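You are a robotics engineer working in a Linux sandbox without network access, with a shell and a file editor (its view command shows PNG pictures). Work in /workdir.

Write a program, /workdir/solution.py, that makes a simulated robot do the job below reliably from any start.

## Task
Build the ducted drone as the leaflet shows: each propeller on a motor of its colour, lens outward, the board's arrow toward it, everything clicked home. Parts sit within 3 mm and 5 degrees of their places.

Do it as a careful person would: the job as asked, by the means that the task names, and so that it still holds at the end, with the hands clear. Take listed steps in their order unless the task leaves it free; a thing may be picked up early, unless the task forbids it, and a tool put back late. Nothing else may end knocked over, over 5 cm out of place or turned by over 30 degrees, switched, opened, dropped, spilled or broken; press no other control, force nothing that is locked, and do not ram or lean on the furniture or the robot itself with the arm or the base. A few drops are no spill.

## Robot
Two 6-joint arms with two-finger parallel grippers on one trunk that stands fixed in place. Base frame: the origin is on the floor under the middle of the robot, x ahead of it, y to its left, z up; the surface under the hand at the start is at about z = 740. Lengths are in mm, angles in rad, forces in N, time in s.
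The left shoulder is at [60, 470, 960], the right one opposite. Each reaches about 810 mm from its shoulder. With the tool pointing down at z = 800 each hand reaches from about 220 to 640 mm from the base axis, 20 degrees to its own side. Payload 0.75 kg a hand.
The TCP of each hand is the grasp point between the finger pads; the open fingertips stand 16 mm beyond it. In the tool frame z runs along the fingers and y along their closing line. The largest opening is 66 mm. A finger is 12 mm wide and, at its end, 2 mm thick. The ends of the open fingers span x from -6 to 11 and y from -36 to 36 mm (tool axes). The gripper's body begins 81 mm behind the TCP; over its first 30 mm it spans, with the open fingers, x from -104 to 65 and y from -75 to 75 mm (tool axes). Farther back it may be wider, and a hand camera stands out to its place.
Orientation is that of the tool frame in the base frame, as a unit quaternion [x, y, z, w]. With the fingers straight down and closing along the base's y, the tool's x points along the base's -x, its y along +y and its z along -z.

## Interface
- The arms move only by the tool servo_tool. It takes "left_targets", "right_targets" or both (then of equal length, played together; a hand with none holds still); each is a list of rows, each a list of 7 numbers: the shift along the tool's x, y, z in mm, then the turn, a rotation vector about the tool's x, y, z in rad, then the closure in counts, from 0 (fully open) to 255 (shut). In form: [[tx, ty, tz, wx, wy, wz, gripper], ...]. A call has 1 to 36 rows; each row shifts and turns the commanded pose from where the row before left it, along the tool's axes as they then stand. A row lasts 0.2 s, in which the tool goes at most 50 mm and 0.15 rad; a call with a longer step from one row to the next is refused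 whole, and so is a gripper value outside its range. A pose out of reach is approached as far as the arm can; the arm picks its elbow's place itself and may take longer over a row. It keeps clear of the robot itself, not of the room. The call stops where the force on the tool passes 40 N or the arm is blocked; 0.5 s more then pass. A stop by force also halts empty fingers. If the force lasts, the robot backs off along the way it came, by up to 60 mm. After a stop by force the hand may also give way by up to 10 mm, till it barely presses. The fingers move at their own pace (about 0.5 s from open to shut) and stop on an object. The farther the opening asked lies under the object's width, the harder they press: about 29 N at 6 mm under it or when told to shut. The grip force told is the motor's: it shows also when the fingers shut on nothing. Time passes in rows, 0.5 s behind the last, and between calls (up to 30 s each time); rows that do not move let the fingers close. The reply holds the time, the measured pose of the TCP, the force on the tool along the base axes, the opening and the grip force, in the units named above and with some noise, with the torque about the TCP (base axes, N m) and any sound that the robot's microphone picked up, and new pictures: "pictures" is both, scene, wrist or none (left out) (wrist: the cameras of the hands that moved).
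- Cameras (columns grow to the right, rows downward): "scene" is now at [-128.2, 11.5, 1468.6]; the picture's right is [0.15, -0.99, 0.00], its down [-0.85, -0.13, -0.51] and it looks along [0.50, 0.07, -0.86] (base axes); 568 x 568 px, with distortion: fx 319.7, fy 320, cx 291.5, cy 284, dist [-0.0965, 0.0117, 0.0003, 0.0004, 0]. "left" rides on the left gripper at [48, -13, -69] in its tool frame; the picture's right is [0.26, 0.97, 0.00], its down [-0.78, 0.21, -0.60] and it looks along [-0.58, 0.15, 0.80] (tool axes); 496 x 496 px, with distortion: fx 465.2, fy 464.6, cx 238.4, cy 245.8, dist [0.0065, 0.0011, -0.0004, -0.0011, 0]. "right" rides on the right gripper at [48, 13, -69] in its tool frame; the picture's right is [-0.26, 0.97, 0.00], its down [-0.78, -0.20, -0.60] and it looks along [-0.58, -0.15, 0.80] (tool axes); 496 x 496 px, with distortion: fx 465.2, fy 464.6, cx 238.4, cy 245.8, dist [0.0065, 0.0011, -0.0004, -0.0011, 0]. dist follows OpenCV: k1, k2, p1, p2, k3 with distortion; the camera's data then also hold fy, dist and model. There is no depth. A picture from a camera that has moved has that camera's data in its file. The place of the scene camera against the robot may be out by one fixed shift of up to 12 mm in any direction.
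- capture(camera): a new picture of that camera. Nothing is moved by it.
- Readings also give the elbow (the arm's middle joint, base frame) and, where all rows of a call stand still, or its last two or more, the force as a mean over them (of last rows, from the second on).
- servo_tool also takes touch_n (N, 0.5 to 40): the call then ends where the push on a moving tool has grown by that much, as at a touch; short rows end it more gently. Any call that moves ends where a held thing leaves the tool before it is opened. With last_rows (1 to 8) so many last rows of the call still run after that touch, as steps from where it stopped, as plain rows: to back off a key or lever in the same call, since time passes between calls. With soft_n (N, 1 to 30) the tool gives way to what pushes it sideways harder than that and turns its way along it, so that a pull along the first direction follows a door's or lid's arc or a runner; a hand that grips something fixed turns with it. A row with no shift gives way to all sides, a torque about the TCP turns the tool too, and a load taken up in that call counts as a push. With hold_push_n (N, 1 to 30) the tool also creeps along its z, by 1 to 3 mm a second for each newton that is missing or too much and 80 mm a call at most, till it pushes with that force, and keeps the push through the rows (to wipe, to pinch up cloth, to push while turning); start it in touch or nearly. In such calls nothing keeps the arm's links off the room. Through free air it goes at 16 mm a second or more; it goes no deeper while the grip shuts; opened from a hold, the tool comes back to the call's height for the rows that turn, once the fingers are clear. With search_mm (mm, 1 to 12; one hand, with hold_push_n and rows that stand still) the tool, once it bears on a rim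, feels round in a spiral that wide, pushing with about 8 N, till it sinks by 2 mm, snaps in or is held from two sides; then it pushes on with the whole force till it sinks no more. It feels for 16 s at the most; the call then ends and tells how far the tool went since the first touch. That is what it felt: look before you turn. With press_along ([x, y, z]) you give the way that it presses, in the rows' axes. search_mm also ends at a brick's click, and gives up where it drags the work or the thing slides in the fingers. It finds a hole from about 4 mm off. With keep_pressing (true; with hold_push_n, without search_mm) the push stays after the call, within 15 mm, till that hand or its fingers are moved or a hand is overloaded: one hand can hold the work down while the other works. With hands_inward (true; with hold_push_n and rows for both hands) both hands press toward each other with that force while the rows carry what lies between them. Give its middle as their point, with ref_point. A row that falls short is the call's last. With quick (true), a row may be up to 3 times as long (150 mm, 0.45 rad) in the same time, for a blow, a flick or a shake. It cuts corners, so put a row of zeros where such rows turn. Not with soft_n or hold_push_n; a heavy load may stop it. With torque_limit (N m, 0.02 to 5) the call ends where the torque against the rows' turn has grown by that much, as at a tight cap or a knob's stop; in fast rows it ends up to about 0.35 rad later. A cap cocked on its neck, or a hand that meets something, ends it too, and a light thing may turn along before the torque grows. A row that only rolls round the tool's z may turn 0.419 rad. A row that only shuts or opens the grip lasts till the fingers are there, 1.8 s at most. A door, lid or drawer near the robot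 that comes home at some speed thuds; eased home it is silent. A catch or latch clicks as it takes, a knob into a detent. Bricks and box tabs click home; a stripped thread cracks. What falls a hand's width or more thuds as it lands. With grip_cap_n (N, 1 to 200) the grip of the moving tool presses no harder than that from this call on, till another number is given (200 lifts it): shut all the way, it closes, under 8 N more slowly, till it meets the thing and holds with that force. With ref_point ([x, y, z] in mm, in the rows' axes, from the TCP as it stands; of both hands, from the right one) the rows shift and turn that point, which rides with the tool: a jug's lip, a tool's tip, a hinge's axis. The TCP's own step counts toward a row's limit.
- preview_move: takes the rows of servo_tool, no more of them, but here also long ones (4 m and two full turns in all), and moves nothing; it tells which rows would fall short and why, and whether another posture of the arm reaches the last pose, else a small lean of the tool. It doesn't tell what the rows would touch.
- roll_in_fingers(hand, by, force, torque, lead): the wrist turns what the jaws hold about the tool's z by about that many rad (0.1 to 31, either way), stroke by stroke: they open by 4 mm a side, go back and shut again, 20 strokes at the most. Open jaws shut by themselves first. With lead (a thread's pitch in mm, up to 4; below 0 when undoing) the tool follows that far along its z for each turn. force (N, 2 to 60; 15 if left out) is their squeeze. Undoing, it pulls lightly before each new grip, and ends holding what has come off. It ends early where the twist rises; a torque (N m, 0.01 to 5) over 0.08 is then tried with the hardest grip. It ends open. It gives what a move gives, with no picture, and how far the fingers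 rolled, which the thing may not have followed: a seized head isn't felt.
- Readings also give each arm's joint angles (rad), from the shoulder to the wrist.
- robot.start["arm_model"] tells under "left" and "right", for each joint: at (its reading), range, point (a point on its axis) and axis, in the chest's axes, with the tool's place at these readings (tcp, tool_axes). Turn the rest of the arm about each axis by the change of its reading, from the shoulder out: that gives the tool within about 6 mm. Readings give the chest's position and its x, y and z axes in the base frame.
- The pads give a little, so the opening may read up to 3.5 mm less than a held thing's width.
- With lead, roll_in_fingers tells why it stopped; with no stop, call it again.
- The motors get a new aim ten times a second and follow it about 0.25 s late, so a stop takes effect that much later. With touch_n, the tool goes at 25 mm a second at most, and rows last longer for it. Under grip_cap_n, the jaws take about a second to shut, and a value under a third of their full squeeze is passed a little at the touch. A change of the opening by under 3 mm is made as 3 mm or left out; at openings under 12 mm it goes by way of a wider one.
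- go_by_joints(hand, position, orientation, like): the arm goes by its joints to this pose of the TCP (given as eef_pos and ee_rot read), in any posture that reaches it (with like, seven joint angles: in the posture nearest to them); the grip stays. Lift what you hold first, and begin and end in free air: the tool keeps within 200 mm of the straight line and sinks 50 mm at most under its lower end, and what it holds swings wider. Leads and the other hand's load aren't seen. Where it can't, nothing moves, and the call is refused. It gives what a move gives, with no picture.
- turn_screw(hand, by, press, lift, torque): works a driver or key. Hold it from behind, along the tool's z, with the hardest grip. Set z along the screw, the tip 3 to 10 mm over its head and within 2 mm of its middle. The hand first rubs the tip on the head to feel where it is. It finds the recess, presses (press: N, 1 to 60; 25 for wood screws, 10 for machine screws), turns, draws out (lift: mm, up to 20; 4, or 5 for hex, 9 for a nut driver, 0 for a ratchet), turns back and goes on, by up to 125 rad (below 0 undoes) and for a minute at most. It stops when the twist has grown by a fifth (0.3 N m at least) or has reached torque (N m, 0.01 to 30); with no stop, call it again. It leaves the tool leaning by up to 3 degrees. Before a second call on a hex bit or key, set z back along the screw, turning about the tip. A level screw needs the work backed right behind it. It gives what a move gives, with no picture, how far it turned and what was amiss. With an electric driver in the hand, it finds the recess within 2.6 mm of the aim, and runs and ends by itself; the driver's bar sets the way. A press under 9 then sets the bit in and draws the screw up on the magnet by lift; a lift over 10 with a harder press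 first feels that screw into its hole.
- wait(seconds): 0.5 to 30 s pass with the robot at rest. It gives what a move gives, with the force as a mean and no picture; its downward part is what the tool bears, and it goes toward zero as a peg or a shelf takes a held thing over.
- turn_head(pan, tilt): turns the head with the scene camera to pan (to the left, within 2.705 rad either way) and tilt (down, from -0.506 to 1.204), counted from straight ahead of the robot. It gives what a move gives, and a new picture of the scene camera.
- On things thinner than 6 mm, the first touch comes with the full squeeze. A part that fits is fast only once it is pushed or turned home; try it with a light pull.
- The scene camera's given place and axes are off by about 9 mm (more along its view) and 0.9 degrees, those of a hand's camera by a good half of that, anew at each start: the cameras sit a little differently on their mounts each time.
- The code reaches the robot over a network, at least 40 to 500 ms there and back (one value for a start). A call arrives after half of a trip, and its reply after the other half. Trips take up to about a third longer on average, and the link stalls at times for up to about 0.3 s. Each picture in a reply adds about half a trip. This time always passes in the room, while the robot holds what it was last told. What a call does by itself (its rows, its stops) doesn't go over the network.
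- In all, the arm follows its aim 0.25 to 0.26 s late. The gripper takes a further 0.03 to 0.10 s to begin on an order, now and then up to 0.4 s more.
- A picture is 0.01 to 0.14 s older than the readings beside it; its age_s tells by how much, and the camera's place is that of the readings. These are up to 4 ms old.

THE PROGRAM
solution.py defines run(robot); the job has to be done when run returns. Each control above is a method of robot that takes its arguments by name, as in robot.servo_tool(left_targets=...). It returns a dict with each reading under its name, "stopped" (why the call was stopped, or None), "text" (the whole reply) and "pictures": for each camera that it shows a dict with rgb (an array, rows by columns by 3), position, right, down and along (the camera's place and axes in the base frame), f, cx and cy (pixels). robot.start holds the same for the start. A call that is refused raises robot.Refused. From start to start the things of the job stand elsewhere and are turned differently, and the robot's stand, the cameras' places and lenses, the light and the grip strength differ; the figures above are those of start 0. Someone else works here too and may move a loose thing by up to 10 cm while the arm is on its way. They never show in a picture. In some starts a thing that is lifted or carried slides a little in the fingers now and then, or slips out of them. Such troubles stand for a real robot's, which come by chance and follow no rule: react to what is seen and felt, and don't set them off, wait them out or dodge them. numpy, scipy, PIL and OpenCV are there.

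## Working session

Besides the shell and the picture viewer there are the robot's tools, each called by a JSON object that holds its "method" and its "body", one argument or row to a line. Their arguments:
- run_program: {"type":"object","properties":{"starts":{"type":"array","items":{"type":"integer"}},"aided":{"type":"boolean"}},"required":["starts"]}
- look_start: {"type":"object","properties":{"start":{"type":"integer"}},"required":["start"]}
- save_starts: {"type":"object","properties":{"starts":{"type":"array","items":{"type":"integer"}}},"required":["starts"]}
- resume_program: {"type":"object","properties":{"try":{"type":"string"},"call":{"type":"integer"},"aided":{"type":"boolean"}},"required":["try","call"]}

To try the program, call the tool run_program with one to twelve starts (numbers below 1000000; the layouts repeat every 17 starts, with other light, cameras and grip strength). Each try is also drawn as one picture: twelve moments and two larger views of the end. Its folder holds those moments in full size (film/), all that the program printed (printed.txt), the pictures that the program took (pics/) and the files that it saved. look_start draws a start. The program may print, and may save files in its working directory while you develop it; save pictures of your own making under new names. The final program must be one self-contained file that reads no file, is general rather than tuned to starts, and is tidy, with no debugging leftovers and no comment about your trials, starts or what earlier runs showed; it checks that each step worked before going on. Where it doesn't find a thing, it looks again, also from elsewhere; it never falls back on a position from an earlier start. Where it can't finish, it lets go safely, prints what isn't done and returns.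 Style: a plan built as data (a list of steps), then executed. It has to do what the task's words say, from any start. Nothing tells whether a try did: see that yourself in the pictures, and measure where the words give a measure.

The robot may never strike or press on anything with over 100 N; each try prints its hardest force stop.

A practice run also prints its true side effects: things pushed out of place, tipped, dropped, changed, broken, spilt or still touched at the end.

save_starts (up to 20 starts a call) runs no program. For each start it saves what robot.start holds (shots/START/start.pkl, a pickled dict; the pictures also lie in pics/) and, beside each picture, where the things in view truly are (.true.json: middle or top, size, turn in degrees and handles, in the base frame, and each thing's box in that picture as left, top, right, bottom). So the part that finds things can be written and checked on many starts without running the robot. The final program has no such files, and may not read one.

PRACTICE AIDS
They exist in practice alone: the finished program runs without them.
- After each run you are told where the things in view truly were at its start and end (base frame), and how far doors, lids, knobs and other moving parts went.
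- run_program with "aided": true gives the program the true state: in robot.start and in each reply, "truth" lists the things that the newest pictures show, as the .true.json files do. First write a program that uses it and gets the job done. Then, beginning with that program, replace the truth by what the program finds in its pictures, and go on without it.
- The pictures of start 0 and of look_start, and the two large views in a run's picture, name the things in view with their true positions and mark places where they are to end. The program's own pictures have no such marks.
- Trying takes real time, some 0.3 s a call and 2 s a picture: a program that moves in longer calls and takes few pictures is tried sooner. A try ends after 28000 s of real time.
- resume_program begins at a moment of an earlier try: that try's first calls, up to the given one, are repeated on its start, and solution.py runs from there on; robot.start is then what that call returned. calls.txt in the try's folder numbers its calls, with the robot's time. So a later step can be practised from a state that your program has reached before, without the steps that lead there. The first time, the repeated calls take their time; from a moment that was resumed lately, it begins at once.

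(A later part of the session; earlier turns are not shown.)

```bash
cd /workdir && cat src/c_pictures.py src/c_s_kinds.py
```

```text
# ====================================================================== pictures
class Picture:
    """An undistorted, white-balanced picture. pose is the camera's as the robot gives it."""

    def __init__(self, data, white=None):
        self.K = np.array([[data['f'], 0, data['cx']], [0, data.get('fy', data['f']), data['cy']], [0, 0, 1.0]])
        self.focal, self.centre = self.K[[0, 1], [0, 1]], self.K[:2, 2]
        u, _, v = np.linalg.svd(np.array([data['right'], data['down'], data['along']]).T)
        self.pose = pose(u @ v, data['position'])
        distortion = np.array(data.get('dist', np.zeros(5)), float)
        rgb = cv2.undistort(np.ascontiguousarray(data['rgb']), self.K, distortion).astype(np.float32)
        self.size = np.array(rgb.shape[1::-1])
        self.white = self.colour_cast(rgb) if white is None else white
        self.rgb = cv2.GaussianBlur(rgb / self.white.astype(np.float32), (0, 0), 0.7)
        hsv = cv2.cvtColor(self.rgb / 255, cv2.COLOR_RGB2HSV)
        self.hue, self.vivid = hsv[..., 0], hsv[..., 1] * hsv[..., 2] / (hsv[..., 2] + 0.047)
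        self.maps = {PLAIN: np.log(self.rgb.mean(2) + 15)}

    @staticmethod
    def colour_cast(rgb):
        small = cv2.resize(rgb, (62, 62), interpolation=cv2.INTER_AREA).reshape(-1, 3)
        top = small.max(1)
        grey = small[(np.ptp(small, axis=1) < 0.2 * top) & (top > 50) & (top < 245)]
        return np.median(grey / grey.mean(1, keepdims=True), axis=0) if len(grey) > 50 else np.ones(3)

    def likeness(self, material):
        """How much each pixel looks like a coloured material (0 to 1); for PLAIN, the log of its brightness."""
        if material not in self.maps:
            hue, width = HUES[material]
            off = np.abs((self.hue - hue + 180) % 360 - 180)
            self.maps[material] = np.clip((self.vivid - 0.13) / 0.3, 0, 1) * np.clip(2 - off / width * 1.3, 0, 1)
        return self.maps[material]

    def project(self, points):
        return points[..., :2] / points[..., 2:] * self.focal + self.centre

    def rays(self, pixels):
        slopes = (np.asarray(pixels, float) - self.centre) / self.focal
        return np.concatenate([slopes, np.ones(slopes.shape[:-1] + (1,))], -1)

    def shows(self, point, margin=0.0):
        return point[2] > 3 and bool((np.abs(self.project(point) - self.size / 2) < self.size / 2 - margin).all())


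def sample(image, pixels):
    xy = pixels.reshape(len(pixels), -1, 2).astype(np.float32)
    values = cv2.remap(image, xy[..., 0], xy[..., 1], cv2.INTER_LINEAR, borderMode=cv2.BORDER_REPLICATE)
    return values.reshape(pixels.shape[:-1] + image.shape[2:])


class Layer:
    """Meshes given in a camera's frame, as that camera sees them."""

    def __init__(self, picture, meshes):
        self.picture = picture
        corners, planes, material = [np.zeros((0, 4, 2))], [np.zeros((0, 3))], [np.zeros(0, int)]
        for mesh in meshes:
            shown = (mesh.heights < -1e-6) & (mesh.points[mesh.quads][..., 2].min(1) > 3)
            corners.append(picture.project(mesh.points[mesh.quads[shown]]))
            planes.append(mesh.normals[shown] / mesh.heights[shown, None])
            material.append(mesh.material[shown])
        self.corners, self.planes, self.material = np.vstack(corners), np.vstack(planes), np.hstack(material)
        self.low, self.high = self.corners.min(1).astype(np.float32), self.corners.max(1).astype(np.float32)

    def behind(self, pixels):
        """Material and depth at each pixel; the table lies behind everything."""
        material, depth = np.full(len(pixels), LIGHT), np.full(len(pixels), np.inf)
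        near = np.nonzero((self.high > pixels.min(0)).all(1) & (self.low < pixels.max(0)).all(1))[0]
        x, y, low, high = *pixels.astype(np.float32).T[..., None], self.low[near], self.high[near]
        p, f = np.nonzero((x >= low[:, 0]) & (x <= high[:, 0]) & (y >= low[:, 1]) & (y <= high[:, 1]))
        a = self.corners[near[f]] - pixels[p, None]
        b = np.roll(a, -1, axis=1)
        hit = (a[..., 0] * b[..., 1] - a[..., 1] * b[..., 0] <= 1e-9).all(1)
        p, f = p[hit], near[f[hit]]
        z = 1 / (self.planes[f] * self.picture.rays(pixels[p])).sum(1)
        order = np.argsort(-z)
        material[p[order]], depth[p[order]] = self.material[f[order]], z[order]
        return material, depth

    def mask(self, materials):
        image = np.zeros(self.picture.size[::-1], np.uint8)
        for corners in self.corners[np.isin(self.material, materials)]:
            cv2.fillConvexPoly(image, np.round(np.clip(corners, -3000, 3000)).astype(np.int32), 1)
        return image


def contrast(inner, outer):
    """The map in which the border of two materials shows (-1: none), and the sign of the step there (0: faint)."""
    if {inner, outer} == {YELLOW, GOLD} or inner == outer:
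        return -1, 0
    if inner in HUES or outer in HUES:
        return (inner, -1) if inner in HUES else (outer, 1)
    if inner in SHADES and outer in SHADES:
        return PLAIN, np.sign(int((SHADES[outer] - SHADES[inner]) / 2))
    return -1, 0


CONTRASTS = np.array([[contrast(a, b) for b in range(PURPLE + 1)] for a in range(PURPLE + 1)])


class Outline:
    """Points along the borders of a mesh that should show in a picture, in front of and behind the scenery."""

    def __init__(self, mesh, scenery, spacing):
        picture = self.picture = scenery.picture
        front, materials = (mesh.heights < 0)[mesh.sides], mesh.material[mesh.sides]
        borders = (front[:, 0] != front[:, 1]) | (front.all(1) & (materials[:, 0] != materials[:, 1]))
        ends = mesh.points[mesh.edges[borders]]
        ends = ends[ends[..., 2].min(1) > 20]
        along = np.diff(picture.project(ends), axis=1)[:, 0]
        lengths = np.linalg.norm(along, axis=1)
        total = np.r_[0, np.cumsum(np.minimum(lengths, 1500))]
        marks = np.arange(spacing / 2, total[-1], spacing)
        e = np.searchsorted(total, marks) - 1
        t = (marks - total[e]) / (total[e + 1] - total[e])
        t = t * ends[e, 0, 2] / (t * ends[e, 0, 2] + (1 - t) * ends[e, 1, 2])
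        self.points = ends[e, 0] + t[:, None] * (ends[e, 1] - ends[e, 0])
        self.pixels, self.normals = picture.project(self.points), along[e, ::-1] * (-1, 1) / lengths[e, None]
        self.map = self.sign = self.within = np.zeros(len(e), int)
        self.keep(((self.pixels > 5) & (self.pixels < picture.size - 6)).all(1))
        if len(self):
            beside = np.vstack([self.pixels + side * self.normals for side in (-2.5, -0.3, 0.3, 2.5)])
            (own, own_depth), (other, other_depth) = Layer(picture, [mesh]).behind(beside), scenery.behind(beside)
            mine = (own_depth < other_depth + 3).reshape(4, -1)
            material = np.where(mine.ravel(), own, other).reshape(4, -1)
            depth = np.where(mine.ravel(), own_depth, other_depth).reshape(4, -1)
            (self.map, self.sign), self.within = CONTRASTS[material[1], material[2]].T, mine.all(0)
            self.keep((depth[1:3].max(0) > 0.988 * self.points[:, 2]) & mine[1:3].any(0) & (self.map >= 0)
                      & (material[0] == material[1]) & (material[2] == material[3]))

    def __len__(self):
        return len(self.points)

    def keep(self, which):
        self.points, self.pixels, self.normals = self.points[which], self.pixels[which], self.normals[which]
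        self.map, self.sign, self.within = self.map[which], self.sign[which], self.within[which]

    def read(self, pixels):
        """Each point's map at its own row of pixels, signed so that it should rise along the normal."""
        values = np.zeros(pixels.shape[:-1], np.float32)
        for which in set(self.map):
            values[self.map == which] = sample(self.picture.likeness(which), pixels[self.map == which])
        return np.where(self.sign[:, None] < 0, -values, values)

    def best_shift(self, reach):
        """The shift in pixels that lays the outline best on the picture's edges, and the score there."""
        if len(self) < 6:
            return np.zeros(2), 0.0
        self.keep(np.linspace(0, len(self) - 1, min(120, len(self))).astype(int))
        grid = float(np.clip(np.ptp(self.pixels, axis=0).max() / 30, 1.5, 3.5))
        span = np.arange(-(reach // grid), reach // grid + 1) * grid
        shifts = np.stack(np.meshgrid(span, span), -1).reshape(-1, 2)
        pixels, across = self.pixels[:, None] + shifts, 1.1 * grid * self.normals[:, None]
        rise = self.read(pixels + across) - self.read(pixels - across)
        rise = np.where(self.sign[:, None] == 0, np.minimum(np.abs(rise), 0.25), np.clip(rise, -0.2, 0.6)) / 0.6
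        score = np.where(self.map == PLAIN, 0.7, 1.0) @ rise / len(self)
        best = np.argmax(score * (1 - 0.1 * (shifts ** 2).sum(1) / reach ** 2))
        return shifts[best], float(score[best])

    def find_edges(self, reach):
        """The distance along each normal to the picture's edge, and how clear that edge is (0 to 1)."""
        span = np.arange(-reach - 4, reach + 4.01, 0.5)
        values = self.read(self.pixels[:, None] + span[:, None] * self.normals[:, None])
        steps, at = np.array([values[:, 12:-4] - values[:, 4:-12], values[:, 14:-2] - values[:, 2:-14]]), span[8:-8]
        rise = np.where(self.sign[:, None] == 0, np.abs(steps), steps).min(0)
        peak = rise >= ndimage.maximum_filter1d(rise, 3, axis=1)
        best = np.argmax(peak * np.minimum(rise, 0.35 + 0.3 * rise) * np.exp(-0.5 * (at / (0.9 * reach)) ** 2), axis=1)
        offset, near = at[best], np.arange(-3, 3.01, 0.5)
        for _ in range(2):
            colours = sample(self.picture.rgb, self.pixels[:, None] + (offset[:, None] + near)[..., None] * self.normals[:, None])
            step = colours[:, -2:].mean(1) - colours[:, :2].mean(1)
            axis = step - 0.7 * step.mean(1, keepdims=True) * (self.map != PLAIN)[:, None]
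            slope = np.clip(np.diff((colours * axis[:, None]).sum(2), axis=1), 0, None) ** 2
            offset = offset + slope @ (near[1:] - 0.25) / (slope.sum(1) + 1e-9)
        return offset, np.clip((rise[np.arange(len(best)), best] - 0.08) / 0.25, 0, 1)

    def slopes(self, about):
        """How far each point moves along its normal, in pixels, for a small turn round a point and a shift."""
        normals = self.normals * self.picture.focal
        shift = np.c_[normals, -(normals * self.points[:, :2]).sum(1) / self.points[:, 2]] / self.points[:, 2:]
        return np.c_[np.cross(self.points - about, shift), shift]


Fit = namedtuple('Fit', 'pose info hits share merit')


def fit(mesh, scenery, expected, doubt, about, start):
    """Lay a mesh on the picture's edges. doubt is the covariance of its expected pose, for turns round about."""
    T, trust = start, np.linalg.inv(doubt)
    for reach in 11, 6, 4, 3:
        outline = Outline(mesh.moved(T), scenery, 6 if reach > 5 else 3.5)
        if len(outline) < 6:
            return Fit(T, np.zeros((6, 6)), 0, 0.0, 0.0)
        (offset, clear), sure = outline.find_edges(reach), outline.sign != 0
        slopes, gone, step = outline.slopes(about), twist(T @ inv(expected), about), np.zeros(6)
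        for scale in np.geomspace(reach, max(0.8, reach / 5), 6):
            weight = np.where(sure, 0.5, 0.2) * clear / (1 + ((offset - slopes @ step) / scale) ** 2) ** 2 / max(1, scale / 2) ** 2
            info = slopes.T @ (weight[:, None] * slopes)
            step = np.linalg.solve(info + trust, slopes.T @ (weight * offset) - trust @ gone)
        T = nudge(step, about) @ T
    misfit = np.abs(offset - slopes @ step)
    hit = (clear > 0.2) & (misfit < np.maximum(1.5, 0.33 * scenery.picture.focal[0] / outline.points[:, 2]))
    votes = sure * (1 + outline.within)
    merit = (np.minimum(2 * clear, 1) / (1 + misfit ** 2) * np.where(sure, 1, 0.4) - 0.4 * sure).sum()
    DEBUG.update(outline=outline, offset=np.where(clear > 0.2, offset, np.nan))  # dev
    return Fit(T, info, int(hit.sum()), float(hit @ votes / max(votes.sum(), 8)), float(merit))


def first_guesses(mesh, scenery, expected, doubt, about):
    """Poses to begin a fit from: the best of all shifts in the picture and of the two likeliest other changes."""
    outline, picture = Outline(mesh.moved(expected), scenery, 5), scenery.picture
    if len(outline) < 6:
        return [expected]
    root = np.linalg.cholesky(doubt)
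    moves = outline.slopes(about) @ root
    shifts = np.linalg.solve(outline.normals.T @ outline.normals + 0.02 * len(outline) * np.eye(2), outline.normals.T @ moves)
    _, sizes, modes = np.linalg.svd((moves - outline.normals @ shifts) / np.sqrt(len(outline)), full_matrices=False)
    blur = length(shifts)
    if blur < 3 and sizes[0] < 2:
        return [expected]
    ranges = [np.arange(-n, n + 1) * 4.5 / size for size in sizes[:2] for n in [min(int(0.5 * size + 0.3), 5)]]
    trials = [nudge(root @ (np.array(amounts) @ modes[:2]), about) @ expected
              for amounts in itertools.product(*ranges) if length(amounts) < 3.2]
    found = []
    for T in trials:
        shift, score = Outline(mesh.moved(T), scenery, 5).best_shift(min(2.5 * blur + 5, 110))
        ray = picture.rays(picture.project(about) + shift)
        found.append((score, pose(rot(np.cross(about / length(about), ray / length(ray)))) @ T))
    DEBUG.update(blur=blur, trials=len(trials))  # dev
    return [T for _, T in sorted(found, key=lambda trial: -trial[0])]


# ====================================================================== kinds of things
class Grasp:
    """A way to hold a part: the fingers' pose in its frame, the width they shut on, the opening to come with, how poor a
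    choice it is, and by how many degrees the pads are askew to its sides."""

    def __init__(self, tip, width, gap, cost, skew=0):
        self.tip, self.width, self.gap, self.cost, self.skew = tip, width, gap, cost, skew
        self.aside = inv(tip)[1, 3]

    def moved(self, T):
        return Grasp(T @ self.tip, self.width, self.gap, self.cost, self.skew)

    def fits(self, gap):
        """Whether the opening read is that of fingers shut on the part."""
        return max(self.width - 4, 0.4) < gap < self.width + 2.5 + 0.35 * self.skew


def pinches(point, width, yaws, leans, gap=None, cost=0.0, skew=0):
    """Ways to pinch a part from above at a point of it."""
    return [Grasp(pointing_down(np.add(point, (0, 0, 3 * abs(np.sin(np.radians(lean))))), yaw + turn, lean), width,
                  gap or min(width + 20 + skew / 2, 66), cost + 0.3 * abs(lean) - 0.1 * lean + skew, skew)
            for yaw in yaws for turn in {-skew, skew} for lean in leans]


def along(reach, height, width):
    """Ways to lift an oblong part that are off its middle or askew."""
    return [grasp for x, skew in itertools.product((-reach, 0, reach), (0, 20)) if x or skew
            for grasp in pinches((x, 0, height), width, ENDS, LEANS, None, 10 * bool(x), skew)]


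def all_round(size, middle, rests):
    """Ways to lift a box-like part at a point of it when it lies on another face than its underside."""
    holds = []
    for rest in rests:
        long, wide, high = np.abs(rest @ size)
        for yaws, width in (ENDS, wide), (FLANKS, long):
            point = (0, 0, max(high / 2 - 12, 1 - high / 2))
            holds += [grasp.moved(pose(rest.T, middle)) for grasp in pinches(point, width, yaws, LEANS) if width < 50]
    return holds


class Kind:
    """What is known of a kind of thing.

    It is spotted by a blob of its colour that lies at anchor and is about blob mm in radius. It looks the same after
    a turn of period degrees (0: any turn). rests are the ways it may lie, the usual one first; stand is how far above
    the parts tray's floor it is served. A reversible part has the same shape when it is turned over.
    """

    def __init__(self, mesh, colour=None, blob=0.0, period=360, anchor=None, rests=(np.eye(3),), tilt=1.0, stand=0.0,
                 mistaken=(), reversible=False, grasps=(), holds=(), pushes=()):
        self.mesh, self.colour, self.blob, self.period = mesh, colour, blob, period
        self.rests, self.tilt, self.stand, self.mistaken = rests, tilt, stand, mistaken
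        self.grasps, self.holds, self.pushes = list(grasps), list(grasps) + list(holds), list(pushes)
        self.doubt = spread((tilt, tilt, 6), (6, 6, 0.3 + tilt / 2 + stand / 2))
        self.middle = np.array([0, 0, mesh.points[:, 2].max() / 2])
        self.radius = np.linalg.norm(mesh.points - self.middle, axis=1).max()
        self.anchor = self.middle if anchor is None else np.array(anchor, float)
        self.over = pose(rx(np.pi), 2 * self.middle) if reversible else None
        if reversible:
            self.holds += [hold.moved(self.over) for hold in self.holds]


LEANS = (0, 8, 16, 24, 32, 40, -8, -16, -24)
ROUND, SQUARE, ENDS, FLANKS = range(0, 360, 15), (0, 90, 180, 270), (0, 180), (90, 270)
UPRIGHT, OVER, SIDES, BACK = [np.eye(3)], [rx(np.pi)], [rx(np.pi / 2), rx(-np.pi / 2)], [ry(-np.pi / 2)]
TIPPED = [rz(np.radians(yaw)) @ rx(0.5) @ rz(-np.radians(yaw)) for yaw in range(0, 360, 60)]

FINGERS = Kind(fingers_shape(66))
FINGERS.middle, FINGERS.radius = np.array([0, 0, -10.0]), 30.0
STANDS = [(4, 62, 5, 15), (4, -62, 7, 18)] + [(x, y, 4, 13) for x in (-112, -64) for y in (-52, 52)]
PARTS_TRAY = Kind(tray_shape(145, 110, STANDS), SLATE, 110, 180, tilt=0.1)
DUCT_TRAY = Kind(tray_shape(125, 125), SLATE, 110, 90, tilt=0.1)
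CHASSIS = Kind(chassis_shape(), YELLOW, 13, anchor=(NOSE, 0, 12), tilt=0.1, mistaken=(180,),
               grasps=[g for x, y in MOTORS for g in pinches((x, y, 10), 18.4, ROUND, LEANS[:5], 34)])
BOARD = Kind(board_shape(), RED, 15, rests=UPRIGHT + OVER, stand=8, mistaken=(90, 180, 270),
             holds=all_round((29, 29, 7), (0, 0, 3.5), OVER),
             grasps=pinches((0, 0, 1.0), 29, SQUARE, LEANS), pushes=pinches((0, 0, 5.7), 0, ROUND, LEANS, 1))
CAMERA = Kind(camera_shape(), YELLOW, 14, anchor=(0, 0, 15), rests=UPRIGHT + OVER + SIDES + BACK,
              mistaken=(90, 180, 270), grasps=pinches((0, 0, 14), 22, ENDS, LEANS),
              holds=pinches((4, 0, 13), 28, FLANKS, LEANS, cost=15) + all_round((28, 22, 26), (4, 0, 13), OVER + SIDES + BACK),
              pushes=pinches((0, 0, 26), 0, ROUND, LEANS, 1))
CANOPY = Kind(canopy_shape(), WHITE, 26, 180, anchor=(0, 0, 20), rests=UPRIGHT + OVER + SIDES[:1],
              grasps=pinches((0, 0, 11), 38, ENDS, LEANS), pushes=pinches((0, 0, 19), 0, ROUND, LEANS, 1),
              holds=along(24, 11, 38) + [g for x in (-27, 0, 27) for g in all_round((76, 38, 26), (x, 0, 13), OVER + SIDES)]
              + [g for x in (-30.8, 30.8) for g in pinches((x, 0, 20.5), 2.5, FLANKS, LEANS, 16, 25)])
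ANTENNA = Kind(antenna_shape(), PURPLE, 10, anchor=(0, 0, 45), rests=[ry(np.radians(87)), np.eye(3)], tilt=8.0,
               grasps=pinches((0, 0, 41), 15.6, ROUND, LEANS), pushes=pinches((0, 0, 55), 0, ROUND, LEANS, 1),
               holds=[g.moved(flat(degrees=roll) @ pose(ry(np.pi / 2))) for roll in ROUND
                      for x, width, cost in ((-22, 4.4, 0), (-6, 7.6, 20), (-45, 15.6, 20))
                      for g in pinches((x, 0, -3), width, ENDS, LEANS[:3] + (-8, -16), width + 13, cost)])
PROPELLERS = {colour: Kind(propeller_shape(colour, hand), colour, 22, 180, tilt=2.0, stand=8, reversible=True,
                           holds=[g for x in (-19, 19) for g in pinches((x, 0, 1), 12.6, ENDS, LEANS, 26, 20)]
                           + pinches((0, 0, 2), 10.7, ENDS, LEANS, 22, skew=20),
                           grasps=pinches((0, 0, 2), 10.7, ENDS, LEANS, 30), pushes=pinches((0, 0, 9), 0, ROUND, LEANS, 1))
              for colour, hand in ((PINK, -1), (GREEN, 1))}
DUCT = Kind(duct_shape(), BLUE, 43, 0, reversible=True, pushes=pinches((0, 0, 12), 20, ROUND, LEANS[:3], 66),
            grasps=[g for yaw in ROUND for g in pinches(rz(np.radians(yaw)) @ (41.5, 0, 14), 3, (yaw - 90, yaw + 90), LEANS, 18)])
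BATTERY = Kind(battery_shape(), RED, 22, 180, anchor=(0, 0, 16), rests=UPRIGHT + SIDES[:1], reversible=True,
               grasps=pinches((0, 0, 12), 30, ENDS, LEANS) + pinches((0, 0, 12), 58, FLANKS, LEANS, cost=15),
               holds=along(17, 12, 30) + all_round((58, 30, 24), (0, 0, 12), SIDES[:1]),
               pushes=pinches((0, 0, 24), 0, ROUND, LEANS, 1))
```

```bash
cd /workdir && cat src/d_robot.py
```

```text
# ====================================================================== the robot
class Filter:
    """A Kalman filter over named groups of six small unknowns."""

    def __init__(self):
        self.slots, self.x, self.P = {}, np.zeros(0), np.zeros((0, 0))

    def __getitem__(self, key):
        return self.x[self.slots[key]]

    def reset(self, key, covariance):
        if key not in self.slots:
            self.slots[key] = slice(len(self.x), len(self.x) + 6)
            self.x, self.P = np.pad(self.x, (0, 6)), np.pad(self.P, (0, 6))
        self.loosen(key, covariance, keep=0.0)

    def loosen(self, key, covariance, keep=1.0):
        slot = self.slots[key]
        self.x[slot] *= keep
        self.P[slot] *= keep
        self.P[:, slot] *= keep
        self.P[slot, slot] += covariance

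    def rows(self, terms):
        H = np.zeros((6, len(self.x)))
        for key, slopes in terms:
            H[:, self.slots[key]] += slopes
        return H

    def update(self, H, noise, info, residual):
        """Take in a fit that was made under this filter's prior; residual() tells how far it lies from the estimate."""
        S = H @ self.P @ H.T + noise
        gain, left_over = self.P @ H.T @ np.linalg.inv(S), noise @ np.linalg.solve(S, residual())
        for _ in range(3):
            self.x += gain @ (residual() - left_over)
        across = H @ self.P
        self.P -= across.T @ np.linalg.solve(np.eye(6) + info @ S, info) @ across
        self.P = (self.P + self.P.T) / 2


class Thing:
    """A thing whose pose is estimated: in the base frame, or in the hand that holds it."""

    def __init__(self, name, kind, beliefs, side=0):
        self.name, self.kind, self.beliefs = name, kind, beliefs
        self.mesh, self.cloud = kind.mesh, kind.mesh.cloud()
        self.holder = self.guess = self.seat = self.clicks = None
        self.last, self.tried, self.upset, self.fell = np.array([450, 280 * side, TABLE]), [], False, False

    def lose(self):
        """Forget the pose, but keep where to begin looking."""
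        self.last = np.r_[self.middle[:2], TABLE]
        self.holder = self.guess = None

    def put(self, T, doubt, holder=None):
        """Start anew from a pose in the base frame; doubt is given in the holder's axes."""
        self.holder, self.guess = holder, T if holder is None else inv(holder.tip) @ T
        self.beliefs.reset(self.name, doubt)

    @property
    def local(self):
        return nudge(self.beliefs[self.name], apply(self.guess, self.kind.middle)) @ self.guess

    @property
    def pose(self):
        return self.local if self.holder is None else self.holder.tip @ self.local

    @property
    def middle(self):
        return apply(self.pose, self.kind.middle)

    def slopes(self, point):
        if self.holder is None:
            return [(self.name, lever(np.eye(3), self.middle, point))]
        return [(self.name, lever(self.holder.tip[:3, :3], self.middle, point))] + self.holder.slopes(point)


class Head:
    """The scene camera."""

    def __init__(self, robot, beliefs):
        self.robot, self.beliefs, self.picture, self.angles = robot, beliefs, None, None

    def look(self, pan, tilt):
        if self.angles == (pan, tilt):
            reply = self.robot.capture(camera='scene')
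        else:
            reply, self.angles = self.robot.turn_head(pan=pan, tilt=tilt), (pan, tilt)
            self.beliefs.reset('head', spread(0.8, 10))
        self.picture = Picture(reply['pictures']['scene'], self.picture and self.picture.white)

    @property
    def camera(self):
        return self.picture.pose @ nudge(self.beliefs['head'])

    def camera_slopes(self, point):
        return [('head', lever(self.camera[:3, :3], self.camera[:3, 3], point))]


HAND_BALLS = np.array([(x, side * y, z, radius) for side in (1, -1) for x, y, z, radius in
                       ((0, 30, -16, 32), (-4, 38, -60, 46), (32, 28, -106, 40), (-109, 42, -110, 10))])
BASE_FRONT, BASE_TOP = 162.0, 825.0


def base_room(tips):
    """How far a hand at these poses stays from the robot's own base."""
    centres = tips[..., :3, :3] @ HAND_BALLS[:, :3].T + tips[..., :3, 3:]
    ahead, over = centres[..., 0, :] - BASE_FRONT, centres[..., 2, :] - BASE_TOP
    distance = np.where((ahead > 0) & (over > 0), np.hypot(ahead, over), np.maximum(ahead, over))
    return (distance - HAND_BALLS[:, 3]).min(-1)


class Arm:
    """One arm. Its joints are waist, shoulder, elbow, roll, wrist and twist; q holds their readings."""

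    ELBOW, FOREARM, HAND, TIP = np.array([59.55, 0, 300]), 300.0, 199.7, flat(2.5, 0, 16)
    LOW, HIGH = np.array([-2.6, -1.0, 0.4, -2.8, 0.25, -2.9]), np.array([2.6, 1.19, 2.6, 2.8, 2.1, 2.9])
    STIFFNESS = np.array([150, 265, 227, 40, 100, 20]) * 1e3
    SLACK, SCATTER = np.array([1, 7, 4, 1, 3, 1]) / 1000, np.array([1.6, 4, 5, 2.5, 4.5, 3]) / 1000
    DRIFT = spread(0.35, 1.0)

    def __init__(self, robot, side, beliefs):
        self.robot, self.side, self.beliefs, start = robot, side, beliefs, robot.start
        self.shoulder = np.add(start['arm_model'][side]['point'][1], (0, 0, start['chest position'][2]))
        self.signs = np.array([-1, 1, 1, -1, 1, -1] if side == 'left' else [1] * 6)
        self.read(start)
        self.picture = Picture(start['pictures'][side])
        self.picture.fresh = False
        self.mount = inv(self.forward(self.q)[0] @ self.TIP) @ self.picture.pose
        self.aim, self.closure, self.clicks, self.grasp = self.forward(self.q)[0], 0, 0, None
        self.way, self.learned, self.astray = np.ones(6), {1: np.zeros(6), -1: np.zeros(6)}, False
        beliefs.reset(side + ' joints', np.diag(np.radians([1, 1, 1, 2, 2, 4]) ** 2))
        beliefs.reset(side + ' tool', spread(0.7, 2))
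        beliefs.reset(side + ' drift', self.DRIFT)
        beliefs.reset(side + ' mount', spread(0.35, (3.5, 3.5, 8)))
        self.fingers = Thing(side + ' fingers', FINGERS, beliefs)
        self.fingers.put(self.tip, spread(0.05, 0.05), self)

    # ---- kinematics
    def forward(self, q):
        """The TCP's pose at these joint angles, and its turn and shift for each joint's turn."""
        waist = rz(q[0])
        upper = waist @ ry(q[1])
        fore = upper @ ry(q[2] - np.pi / 2)
        rolled = fore @ rx(q[3])
        hand = rolled @ ry(q[4])
        elbow = self.shoulder + upper @ self.ELBOW
        wrist = elbow + fore[:, 0] * self.FOREARM
        tcp = wrist + hand[:, 0] * self.HAND
        axes = np.array([UP, waist[:, 1], waist[:, 1], fore[:, 0], rolled[:, 1], hand[:, 0]])
        arms = tcp - np.array([self.shoulder, self.shoulder, elbow, wrist, wrist, wrist])
        return pose(hand @ rx(q[5]) @ ry(np.pi / 2), tcp), np.vstack([axes.T, np.cross(axes, arms).T])

    def inverse(self, tcp):
        """Joint angles for one TCP pose or a stack of them; NaN where it is too far."""
        x, y, z = np.moveaxis(tcp[..., :3, 3] - self.HAND * tcp[..., :3, 2] - self.shoulder, -1, 0)
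        out, upper, fore = np.hypot(x, y), length(self.ELBOW), self.FOREARM
        far, bend = np.hypot(out, z), np.arctan2(self.ELBOW[0], self.ELBOW[2])
        far = np.where((far < upper + fore - 0.5) & (far > 50), far, np.nan)
        waist = np.arctan2(y, x)
        shoulder = np.arctan2(out, z) - np.arccos((upper ** 2 + far ** 2 - fore ** 2) / (2 * upper * far)) - bend
        elbow = np.pi - np.arccos((upper ** 2 + fore ** 2 - far ** 2) / (2 * upper * fore)) + bend
        c, s, cp, sp = np.cos(waist), np.sin(waist), np.sin(shoulder + elbow), -np.cos(shoulder + elbow)
        axes = np.stack([c * cp, s * cp, -sp, -s, c, 0 * c, c * sp, s * sp, cp], -1).reshape(np.shape(c) + (3, 3))
        M = axes @ tcp[..., :3, :3]
        return np.stack([waist, shoulder, elbow, np.arctan2(M[..., 1, 2], -M[..., 2, 2]),
                         np.arccos(np.clip(M[..., 0, 2], -1, 1)), np.arctan2(M[..., 0, 1], -M[..., 0, 0])], -1)

    @property
    def extra(self):
        return self.TIP @ nudge(self.beliefs[self.side + ' tool'] + self.beliefs[self.side + ' drift'])

    def tip_at(self, q):
        return self.forward(q + self.beliefs[self.side + ' joints'])[0] @ self.extra

    def solve(self, tip):
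        """The readings at which the fingertips truly have this pose."""
        return self.inverse(tip @ inv(self.extra)) - self.beliefs[self.side + ' joints']

    def allows(self, q):
        return ((q > self.LOW) & (q < self.HIGH)).all(-1)

    def reading_for(self, tip):
        q = self.solve(tip)
        if not self.allows(q):
            raise Setback(f'the {self.side} arm cannot reach')
        return q

    def strain(self, tips):
        """How awkward poses are for the arm: 0 if easy, infinite if it can't take them."""
        q, room = self.solve(tips), base_room(raised(tips, -15))
        near = np.clip(1 - np.minimum(q - self.LOW, self.HIGH - q) / (0.3, 0.2, 0.3, 0.5, 0.25, 0.5), 0, 1)
        cost = near ** 2 @ (30, 30, 40, 30, 30, 30) + np.abs(q[..., 5]) + np.clip(30 - room, 0, None) ** 2 / 12
        return np.where(self.allows(q) & (room > 8), cost, np.inf)

    @property
    def tip(self):
        return self.tip_at(self.q)

    @property
    def camera(self):
        return self.tip @ self.mount @ nudge(self.beliefs[self.side + ' mount'])

    def slopes(self, point):
        tcp, jacobian = self.forward(self.q + self.beliefs[self.side + ' joints'])
        tip = tcp @ self.extra
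        local = lever(tip[:3, :3], tip[:3, 3], point)
        return [(self.side + ' joints', lever(np.eye(3), tcp[:3, 3], point) @ jacobian),
                (self.side + ' tool', local), (self.side + ' drift', local)]

    def allow_flex(self):
        """Allow for the arm giving under a load where its readings do not show it."""
        self.beliefs.loosen(self.side + ' drift', spread(0.25, 1.0))

    def sees(self, point, margin):
        return self.picture.fresh and self.picture.shows(apply(inv(self.camera), point), margin)

    def swung(self, q, rise):
        """The readings at which the shoulder alone has raised the hand by so much."""
        return q + np.eye(6)[1] * rise / self.forward(q)[1][5, 1]

    def camera_slopes(self, point):
        camera = self.camera
        return self.slopes(point) + [(self.side + ' mount', lever(camera[:3, :3], camera[:3, 3], point))]

    # ---- readings
    def read(self, reply):
        """Take in a reply; the TCP's position sharpens the rounded joint angles."""
        q = np.array(reply[self.side + '_joint angles'])[[0, 1, 3, 4, 5, 6]] * self.signs
        tcp, jacobian = self.forward(q)
        told = pose(Rotation.from_quat(reply[self.side + '_ee_rot']).as_matrix(), reply[self.side + '_eef_pos'])
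        weights = np.repeat([1000, 12], 3)
        rows = np.vstack([weights[:, None] * jacobian, 2000 * np.eye(6)])
        self.q = q + np.linalg.lstsq(rows, np.r_[weights * twist(told @ inv(tcp), tcp[:3, 3]), np.zeros(6)], rcond=None)[0]
        self.gap = reply[self.side + '_grip_width']
        self.stopped = reply['stopped'] or next((key for key in reply if 'out of reach' in key), None)
        self.force = np.array(reply[self.side + '_ft_force'])

    def take(self, reply):
        before = self.q
        self.read(reply)
        keep = np.exp(-length(self.q - before) / 0.7 - 0.003)
        self.beliefs.loosen(self.side + ' drift', (1 - keep ** 2) * self.DRIFT, keep)
        heard = str(reply.get('heard'))
        self.clicks += ('snap' in heard or 'click' in heard) - ('pop' in heard)
        self.picture.fresh = self.side in reply.get('pictures', {})
        if self.picture.fresh:
            self.picture = Picture(reply['pictures'][self.side], self.picture.white)
            self.picture.fresh = True
        self.fingers.mesh = fingers_shape(self.gap)
        if self.stopped:
            self.aim, self.astray = self.forward(self.q)[0], True

    # ---- moves
    def lag(self, q, way):
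        """How far each joint comes to rest from its aim after turning the given way (-1 to 1)."""
        load = np.sin(q[1] + 0.2) + 0.7 * np.sin(q[1] + q[2])
        rising = np.array([-3, 4, -1, -4, -8, -5]) / 1000 + self.learned[1]
        falling = np.array([3, 12 + 21 * load, 17, 4, 4, 5]) / 1000 + self.learned[-1]
        return falling + (rising - falling) * (1 + way) / 2

    def send(self, aims, still=0, look=False, **limits):
        """Lead the motors' aim through these joint angles, a row for each."""
        rows = []
        for q in aims:
            start, end = self.aim, self.forward(q)[0]
            turn, shift = rotvec(start[:3, :3].T @ end[:3, :3]), end[:3, 3] - start[:3, 3]
            n = int(max(length(turn) / 0.148, length(shift) / 49)) + 1
            rows += [[*((start[:3, :3] @ rot(turn * i / n)).T @ shift / n), *(turn / n)] for i in range(n)]
            self.aim = end
        rows = [[*map(float, row), self.closure] for row in rows + [[0] * 6] * still]
        while rows:
            pictures = 'wrist' if look and len(rows) <= 36 else 'none'
            self.take(self.robot.servo_tool(**{self.side + '_targets': rows[:36]}, pictures=pictures, **limits))
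            rows = [] if self.stopped else rows[36:]

    def follow(self, path, trust=0.4, **options):
        """Move through these joint readings, leading each joint by its lag, and learn the lag anew.

        A joint that is to stay has its aim drawn back a little, so that it does not slip on.
        """
        start, way = self.q, np.zeros(6)
        idle, aims = self.inverse(self.aim) - self.way * self.SLACK, []
        for i, q in enumerate(path):
            ahead = path[min(i + 1, len(path) - 1)] - (path[i - 2] if i > 1 else start)
            way = np.where(np.abs(ahead) > 0.001, np.sign(ahead), way)
            aims.append(np.where(way == 0, idle + q - start, q - self.lag(q, way)))
        self.send(aims, **options)
        self.way = way
        self.astray |= trust > 0 and np.abs(self.q - path[-1]).max() > 0.035
        for sign in 1, -1:
            surprise = np.clip(self.q - path[-1], -0.012, 0.012) * (way == sign) * (not self.stopped)
            self.learned[sign] = np.clip(self.learned[sign] + trust * surprise, -0.015, 0.015)

    def route(self, start, goal, speed):
        """Joint readings from start to the pose goal, a row apart, with the fingertips on a straight line."""
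        end, origin = self.reading_for(goal), self.tip_at(start)[:3, 3]
        rows = max(length(goal[:3, 3] - origin) / speed, np.abs(end - start).max() / 0.12)
        time = np.linspace(0, 1, int(1.25 * rows + 2.5) + 1)[1:]
        share = 0.5 * time + 0.25 * (1 - np.cos(np.pi * time))
        blended = start + share[:, None] * (end - start)
        tips = np.array([self.tip_at(q) for q in blended])
        tips[:, :3, 3] = origin + share[:, None] * (goal[:3, 3] - origin)
        lifts = np.arange(0, 90, 5)
        tips[:-1, 2, 3] += lifts[np.argmax([base_room(raised(tips[:-1], lift)) > 5 for lift in lifts], axis=0)]
        straight = self.solve(tips)
        smooth = self.allows(straight[len(share) // 4:]).all() and np.abs(straight - blended).max() < 0.6
        return list(straight if smooth else blended)

    def move(self, *goals, speed=40.0, **options):
        """Go through these poses in free air."""
        path = [self.q]
        for goal in goals:
            path += self.route(path[-1], goal, speed)
        self.follow(path[1:], **options)
        if self.stopped:
            raise Setback(f'the {self.side} arm was stopped: {self.stopped}')

    def trim(self, goal, point, slack, tries=5):
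        """Bring the hand nearer to goal() with those joints that promise most; slack is the spread allowed at point."""
        weights = np.diag(slack) ** -0.5
        for _ in range(tries):
            error = weights * twist(goal() @ inv(self.tip), point)
            if np.abs(error).max() < 1:
                return
            jacobian, options = weights[:, None] * self.slopes(point)[0][1], []
            for used in list(itertools.product((0, 1), repeat=6))[1:]:
                J = jacobian * used
                step = np.linalg.solve(J.T @ J + 300 * np.eye(6), J.T @ error)
                left_over = ((error - J @ step) ** 2).sum() + ((J * self.SCATTER) ** 2).sum() / 3
                options.append((left_over + 99 * (np.abs(step).max() < 0.002), step))
            step = min(options, key=lambda option: option[0])[1]
            q0, w0 = self.q, self.way  # dev
            self.follow([self.q + step * 0.6, self.q + step], trust=0.5, still=1)
            note('   trim', error / weights * DEG, 'way', w0.astype(int), 'ask', np.round(1000 * step, 1), 'got', np.round(1000 * (self.q - q0), 1))  # dev

    def press(self, point, force, rows=4, **options):
        """Press straight down on a point by leading each joint as far as its softness asks."""
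        lead = self.slopes(point)[0][1][5] * -force / self.STIFFNESS
        start = self.inverse(self.aim)
        end = np.where(np.abs(lead) > 0.003, self.q + lead - self.lag(self.q, np.sign(lead)), start)
        self.send([start + (end - start) * (i + 1) / rows for i in range(rows)], **options)

    def relax(self):
        """Stop pressing, without a move."""
        self.send([self.q - self.lag(self.q, 0)])
        self.way = np.zeros(6)

    def look(self):
        self.send([], still=1, look=True)

    def ask_gap(self, gap):
        """Set the opening that the fingers take during the next rows."""
        self.closure = int(np.clip(round(255 * (1 - gap / 66)), 0, 255))

    def set_gap(self, gap, **options):
        self.ask_gap(gap)
        self.send([], still=3, **options)

    def jump(self, tip):
        """Go to a pose by the joints, which also makes the motors' aim known."""
        q = self.solve(tip)
        aim = self.forward(q - self.lag(q, 0))[0]
        reply = self.robot.go_by_joints(hand=self.side, position=aim[:3, 3].tolist(),
                                        orientation=Rotation.from_matrix(aim[:3, :3]).as_quat().tolist(),
                                        like=np.insert(q * self.signs, 2, 0).tolist())
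        self.aim, self.astray, self.way = aim, False, np.zeros(6)
        self.take(reply)
```

```bash
cd /workdir && cat src/e_world.py
```

```text
# ====================================================================== seeing
CELL, GOOD_SHARE, TUMBLED = 2.5, 0.72, spread((9, 9, 7), (6, 6, 7))
GRID = np.stack(np.meshgrid(np.arange(150, 800, CELL), np.arange(-620, 620, CELL), indexing='ij'), -1)


def plan_view(eye, image, height):
    """A picture's map as seen from straight above at a height; NaN outside the picture."""
    points = apply(inv(eye.camera), np.dstack([GRID, np.full(GRID.shape[:2], height)]))
    pixels = np.where(points[..., 2:] > 50, eye.picture.project(points), -9).astype(np.float32)
    return cv2.remap(image.astype(np.float32), pixels[..., 0], pixels[..., 1], cv2.INTER_LINEAR, borderValue=np.nan)


def blurred(image, mm):
    return ndimage.gaussian_filter(np.nan_to_num(image), mm / CELL, truncate=2.5)


def on_level(eye, pixel, height):
    """Where the line of sight through a pixel meets a height."""
    camera = eye.camera
    ray = camera[:3, :3] @ eye.picture.rays(pixel)
    return camera[:3, 3] + ray * (height - camera[2, 3]) / ray[2]


class World:
    """All that is known of the things and of where the hands and cameras truly are."""

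    def __init__(self, robot):
        self.beliefs = beliefs = Filter()
        self.head, self.left, self.right = Head(robot, beliefs), Arm(robot, 'left', beliefs), Arm(robot, 'right', beliefs)
        self.arms, self.edge = (self.right, self.left), None
        kinds = {'parts tray': PARTS_TRAY, 'duct tray': DUCT_TRAY, 'chassis': CHASSIS, 'battery': BATTERY,
                 'flight board': BOARD, 'nose camera': CAMERA, 'canopy': CANOPY, 'antenna': ANTENNA,
                 **{f'pink propeller {n}': PROPELLERS[PINK] for n in (1, 2)},
                 **{f'green propeller {n}': PROPELLERS[GREEN] for n in (1, 2)},
                 **{f'duct {n}': DUCT for n in (1, 2, 3, 4)}}
        self.things = {name: Thing(name, kind, beliefs, 0 if kind is CHASSIS else 1 if 'duct' in name else -1) for name, kind in kinds.items()}
        self.chassis, self.trays = self.things['chassis'], (self.things['parts tray'], self.things['duct tray'])

    def known(self, *but):
        """The things whose places are known; what is mounted counts as a part of the chassis."""
        return [thing for thing in self.things.values() if thing.guess is not None and thing.seat is None and thing not in but]

    @property
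    def clicks(self):
        return self.left.clicks + self.right.clicks

    def held(self, arm):
        return next((thing for thing in self.known() if thing.holder is arm), None)

    def empty_arms(self):
        return [arm for arm in self.arms if self.held(arm) is None]

    def mount(self, thing, seat):
        thing.seat = seat
        self.chassis.mesh = join([self.chassis.mesh, thing.mesh.moved(seat)])
        self.chassis.cloud = np.vstack([self.chassis.cloud, apply(seat, thing.cloud)])

    def orient_tray(self):
        """The parts tray's rim looks the same from both ends; the parts on its stands tell which end is which."""
        tray = self.trays[0]
        served = np.array([thing.middle for thing in self.known() if thing.kind.stand])
        if tray.guess is not None and len(served) and apply(inv(tray.pose), served)[:, 0].mean() > 0:
            tray.guess = tray.guess @ flat(degrees=180)

    def floor(self, point):
        """The height of the table or tray under a point."""
        for tray in self.trays:
            if tray.guess is not None and (np.abs(apply(inv(tray.pose), point)) < tray.mesh.points.max(0))[:2].all():
                return TABLE + 5
        return TABLE

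    def scenery(self, eye, but):
        view = inv(eye.camera)
        things = [thing for thing in self.known() + [self.left.fingers, self.right.fingers] if thing is not but]
        return Layer(eye.picture, [thing.mesh.moved(view @ thing.pose) for thing in things
                                   if in_view(apply(view, thing.middle), 1.3 * thing.kind.radius, eye.picture)])

    def compare(self, eye, thing, scenery, tries=1):
        """Fit a thing to a picture near its expected pose: the fit, how odd it is, and a function to accept it."""
        view, middle, picture = inv(eye.camera), thing.middle, eye.picture
        about, expected = apply(view, middle), view @ thing.pose
        H = self.beliefs.rows(thing.slopes(middle)) - self.beliefs.rows(eye.camera_slopes(middle))
        H = np.kron(np.eye(2), view[:3, :3]) @ H
        grain = 0.07 + 0.4 * length(about) / picture.focal[0]
        slant = 1.5 * grain / min(thing.kind.radius, 60)
        noise = spread(np.degrees(slant), (grain, grain, 0.4 * slant * length(about)))
        doubt = H @ self.beliefs.P @ H.T + noise
        fits = []
        for start in first_guesses(thing.mesh, scenery, expected, doubt, about)[:tries]:
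            fits.append(fit(thing.mesh, scenery, expected, doubt, about, start))
            if fits[-1].share > GOOD_SHARE:
                break
        result = max(fits, key=lambda one: one.merit)

        def residual():
            return twist(result.pose @ inv(thing.pose) @ eye.camera, about)

        oddness = residual() @ np.linalg.solve(doubt, residual())
        DEBUG.update(thing=thing, result=result, odd=oddness, res=residual())  # dev
        return result, oddness, lambda: self.beliefs.update(H, noise, result.info, residual)

    def track(self, eye, thing, leeways=((3, 3), (9, 12))):
        """Refine a thing's pose from the newest picture, allowing for more and more of a move.

        True if it is seen, False if it is missing, None if too little of it would show.
        """
        beliefs, scenery = self.beliefs, self.scenery(eye, thing)
        showing = np.count_nonzero(Outline(thing.mesh.moved(inv(eye.camera) @ thing.pose), scenery, 3.5).sign)
        if showing < 10:
            return None
        before, options = beliefs.P.copy(), []
        for i, leeway in enumerate(((0, 0),) + tuple(leeways)):
            self.allow_move(thing, *leeway)
            if i and eye is not self.head and thing.holder is not eye:
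                eye.allow_flex()
            result, oddness, accept = self.compare(eye, thing, scenery, tries=4)
            report(eye, 'track')  # dev
            if result.share > (0.5 + 0.05 * i if i or thing.holder is None else 0.4) and result.hits >= 10 and oddness < 30:
                options.append((result.share - 0.07 * i * i, beliefs.P.copy(), accept))
                if result.share > GOOD_SHARE:
                    break
        beliefs.P = before
        if options:
            _, beliefs.P, accept = max(options, key=lambda option: option[0])
            accept()
        return bool(options) or (None if showing < 25 else False)

    def allow_move(self, thing, degrees, mm):
        """Allow for a thing having slid on its support, or between the fingers that hold it."""
        tilt = thing.kind.tilt * min(mm / 3, 1)
        self.beliefs.loosen(thing.name, spread(degrees * np.array([0.4, 1, 0.4]), mm * np.array([0.5, 0.1, 0.5])) if thing.holder
                            else spread((tilt, tilt, degrees), (mm, mm, tilt)))

    def spots(self, eye, thing, near):
        """Places where a thing's colour shows and nothing known explains it, the likeliest first."""
        kind, picture, height, scenery = thing.kind, eye.picture, TABLE + 15, self.scenery(eye, thing)

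        def covered(materials, margin):
            return ndimage.binary_dilation(plan_view(eye, scenery.mask(materials), height) > 0, iterations=margin)

        if kind.colour in HUES:
            alike = [c for c in HUES if abs((HUES[c][0] - HUES[kind.colour][0] + 180) % 360 - 180) < 30]
            image = plan_view(eye, picture.likeness(kind.colour), height) * ~covered(alike, 3)
        else:
            shade = plan_view(eye, picture.likeness(PLAIN), height)
            light = shade > np.nanpercentile(np.r_[shade[40:200].ravel(), 0], 75) - 0.3
            shade -= blurred(shade * light, 90) / (blurred(1.0 * light, 90) + 1e-3)
            if kind.colour == WHITE:
                on_dark = ndimage.binary_erosion(covered([SLATE], 1), iterations=3) * (shade + 0.35) / 0.2
                on_table = ~covered([SLATE, BLACK], 5) * (shade > -0.45) * (np.abs(shade) - 0.03) / 0.1
                image = np.clip(on_dark + on_table, 0, 1) * (plan_view(eye, picture.vivid, height) < 0.25)
            else:
                image = np.clip((-shade - 0.25) / 0.3, 0, 1)
        response = blurred(image, 0.6 * kind.blob) - blurred(image, 1.3 * kind.blob)
        peaks = (response == ndimage.maximum_filter(response, int(1.5 * kind.blob / CELL) | 1)) & (response > 0.012)
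        promise = np.sqrt(response[peaks]) / (1 + (np.linalg.norm(GRID[peaks] - near[:2], axis=1) / 260) ** 4)
        return [np.r_[GRID[peaks][i], height] for i in np.argsort(-promise)[:6] if promise[i] > 0.1 * promise.max()]

    def guesses(self, eye, thing, scenery, spot, rests, lift):
        """The likeliest poses of a thing at a spot of the picture, out of all turns and the given ways of lying."""
        kind, picture, view = thing.kind, eye.picture, inv(eye.camera)
        pixel, scale = picture.project(apply(view, spot)), picture.focal[0] / length(apply(view, spot))
        floor = TABLE if thing in self.trays else self.floor(spot)
        floor += max(lift, 0.7 * kind.stand * (floor > TABLE))
        reach = 0.7 * kind.blob + (18 if kind.colour == WHITE else 4)
        step, trials = np.clip(np.degrees(10 / (scale * kind.radius)), 6, 15), []
        for rest in rests:
            period = kind.period if rest[2, 2] > 0.99 else 360
            for yaw in np.linspace(0, period, max(round(period / step), 1), endpoint=False):
                T = pose(rz(np.radians(yaw)) @ rest)
                anchor = apply(T, kind.anchor)
                height = floor + anchor[2] - apply(T, kind.mesh.points)[:, 2].min()
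                T[:3, 3] = on_level(eye, pixel, height) - anchor
                shift, score = Outline(thing.mesh.moved(view @ T), scenery, 3).best_shift(scale * reach)
                T[:3, 3] = on_level(eye, pixel + shift, height) - anchor
                trials.append((score, T))
        twins = [other.middle for other in self.known(thing) if other.kind.colour == kind.colour]
        return [T for score, T in sorted(trials, key=lambda trial: -trial[0])[:5]
                if score > 0.15 and all(length(apply(T, kind.middle) - twin) > 12 for twin in twins)]

    def choose(self, eye, thing, scenery, guesses, doubt):
        """Of several poses, the one that fits best after a little shifting and turning: its fit and the pose."""
        kind, options = thing.kind, []
        for T in guesses:
            thing.put(T, doubt)
            result = self.compare(eye, thing, scenery)[0]
            found = eye.camera @ result.pose
            pixel = eye.picture.project(apply(result.pose, kind.middle))
            T = flat(degrees=np.degrees(rotvec(found[:3, :3] @ T[:3, :3].T)[2])) @ T
            T[:3, 3] += on_level(eye, pixel, thing.middle[2]) - apply(T, kind.middle)
            options.append((result, found if doubt is TUMBLED else T))
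            report(eye, '  option')  # dev
        return max(options, key=lambda option: option[0].merit)

    def search(self, eye, thing, spots):
        """Look for a thing at these spots of the newest picture. True if it is found.

        A part that may have been upset is also looked for on its other faces, and tipped on top of something.
        """
        thing.guess = thing.holder = None
        kind, scenery, options = thing.kind, self.scenery(eye, thing), []
        ways, doubt = [(kind.rests[:1], 0)], kind.doubt
        if thing.upset and thing is not self.chassis and eye is not self.head:
            tipped = [tip @ rest for rest in kind.rests for tip in TIPPED]
            ways, doubt = ways + [(kind.rests[1:], 0), (kind.rests, 20), (tipped, 6)], TUMBLED
        trials = list(itertools.product(ways, spots))
        while trials:
            way, spot = trials.pop(0)
            guesses = self.guesses(eye, thing, scenery, spot, *way)
            if guesses:
                result, T = self.choose(eye, thing, scenery, guesses, doubt)
                middle, (weak, strong) = apply(result.pose, kind.middle), np.linalg.eigvalsh(result.info[3:5, 3:5])
                if (result.share > 0.65 and result.hits > 0.5 * kind.radius * eye.picture.focal[0] / length(middle)
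                        and eye.picture.shows(middle, 15) and weak > 0.05 * strong):
                    options.append((result.merit, T))
                    trials = [(ways[0], apply(T, kind.middle))] * (way is not ways[0]) + trials * (result.share < 0.85)
        if options:
            thing.put(max(options, key=lambda option: option[0])[1], doubt)
            self.tell_turn(eye, thing)
            result, _, accept = self.compare(eye, thing, scenery)
            report(eye, 'found')  # dev
            if result.share > 0.6:
                self.beliefs.loosen(thing.name, spread((0, 0, 20), (50, 50, 0)))
                accept()
                return True
        thing.guess = None
        return False

    def tell_turn(self, eye, thing):
        """Turn a thing that looks much the same from several sides if it fits the picture better so. True if it does."""
        if not thing.kind.mistaken:
            return thing.kind is BATTERY and self.tell_side(eye, thing)
        scenery, merits, guess = self.scenery(eye, thing), [], thing.guess
        turned = [guess @ flat(degrees=degrees) for degrees in (0,) + thing.kind.mistaken]
        before = self.beliefs.P.copy()
        self.allow_move(thing, 1, 0.5)
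        for thing.guess in turned:
            result = self.compare(eye, thing, scenery)[0]
            painted = Layer(eye.picture, [thing.mesh.moved(result.pose)]).mask([thing.kind.colour]) > 0
            merits.append(result.merit + 40 * eye.picture.likeness(thing.kind.colour)[painted].sum() / max(painted.sum(), 20))
        best = np.argmax(merits - 2 * np.sign(np.arange(len(merits))))
        thing.guess = turned[best]
        if not best:
            self.beliefs.P = before
        note('   turn', thing.name, np.round(merits))  # dev
        return best > 0

    def tell_side(self, eye, battery):
        """Turn the battery over if the face taken for its top has no print, or the other face has. True if so."""
        picture = eye.picture
        for is_top, T in (True, battery.pose), (False, battery.pose @ BATTERY.over):
            face = inv(eye.camera) @ T
            points = apply(face, LABEL)
            pixels = picture.project(points)
            depth = self.scenery(eye, battery).behind(pixels.reshape(-1, 2))[1].reshape(LABEL.shape[:2])
            shown = (depth > points[..., 2]) & ((pixels > 3) & (pixels < picture.size - 4)).all(-1)
            shown = ndimage.binary_erosion(shown, iterations=3, border_value=1)
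            if shown.mean() > 0.4 and (points @ face[:3, 2] / np.linalg.norm(points, axis=2)).mean() < -0.25:
                vivid = sample(picture.vivid, pixels)
                grain = np.median(np.abs(vivid - ndimage.gaussian_filter(vivid, 2.5))[shown]) / np.percentile(vivid[shown], 90)
                note('   print', is_top, '%.3f' % grain, '%.2f' % shown.mean())  # dev
                if (grain > 0.04) != is_top:
                    battery.put(battery.pose @ BATTERY.over, spread(2, 2), battery.holder)
                    return True
        return False

    def measure_edge(self):
        """Find the table's near edge in the scene picture, as x = edge[0] * y + edge[1]."""
        shade = plan_view(self.head, self.head.picture.likeness(PLAIN), TABLE)
        light = ndimage.binary_opening(shade > np.nanpercentile(shade[40:200, 100:-100], 75) - 0.45, np.ones((3, 9)))
        y, x = GRID[0, 120:-120:8, 1], GRID[light.argmax(0), 0, 0][120:-120:8] - CELL / 2
        slope = np.median((x[12:] - x[:-12]) / (y[12:] - y[:-12]))
        self.edge = slope, np.median(x - slope * y)


def in_view(point, radius, picture):
    """Whether a ball, given in the camera's frame, reaches into the picture."""
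    return bool((np.abs(point[:2]) - 1.4 * radius < point[2] * picture.size / picture.focal * 0.55).all())
```

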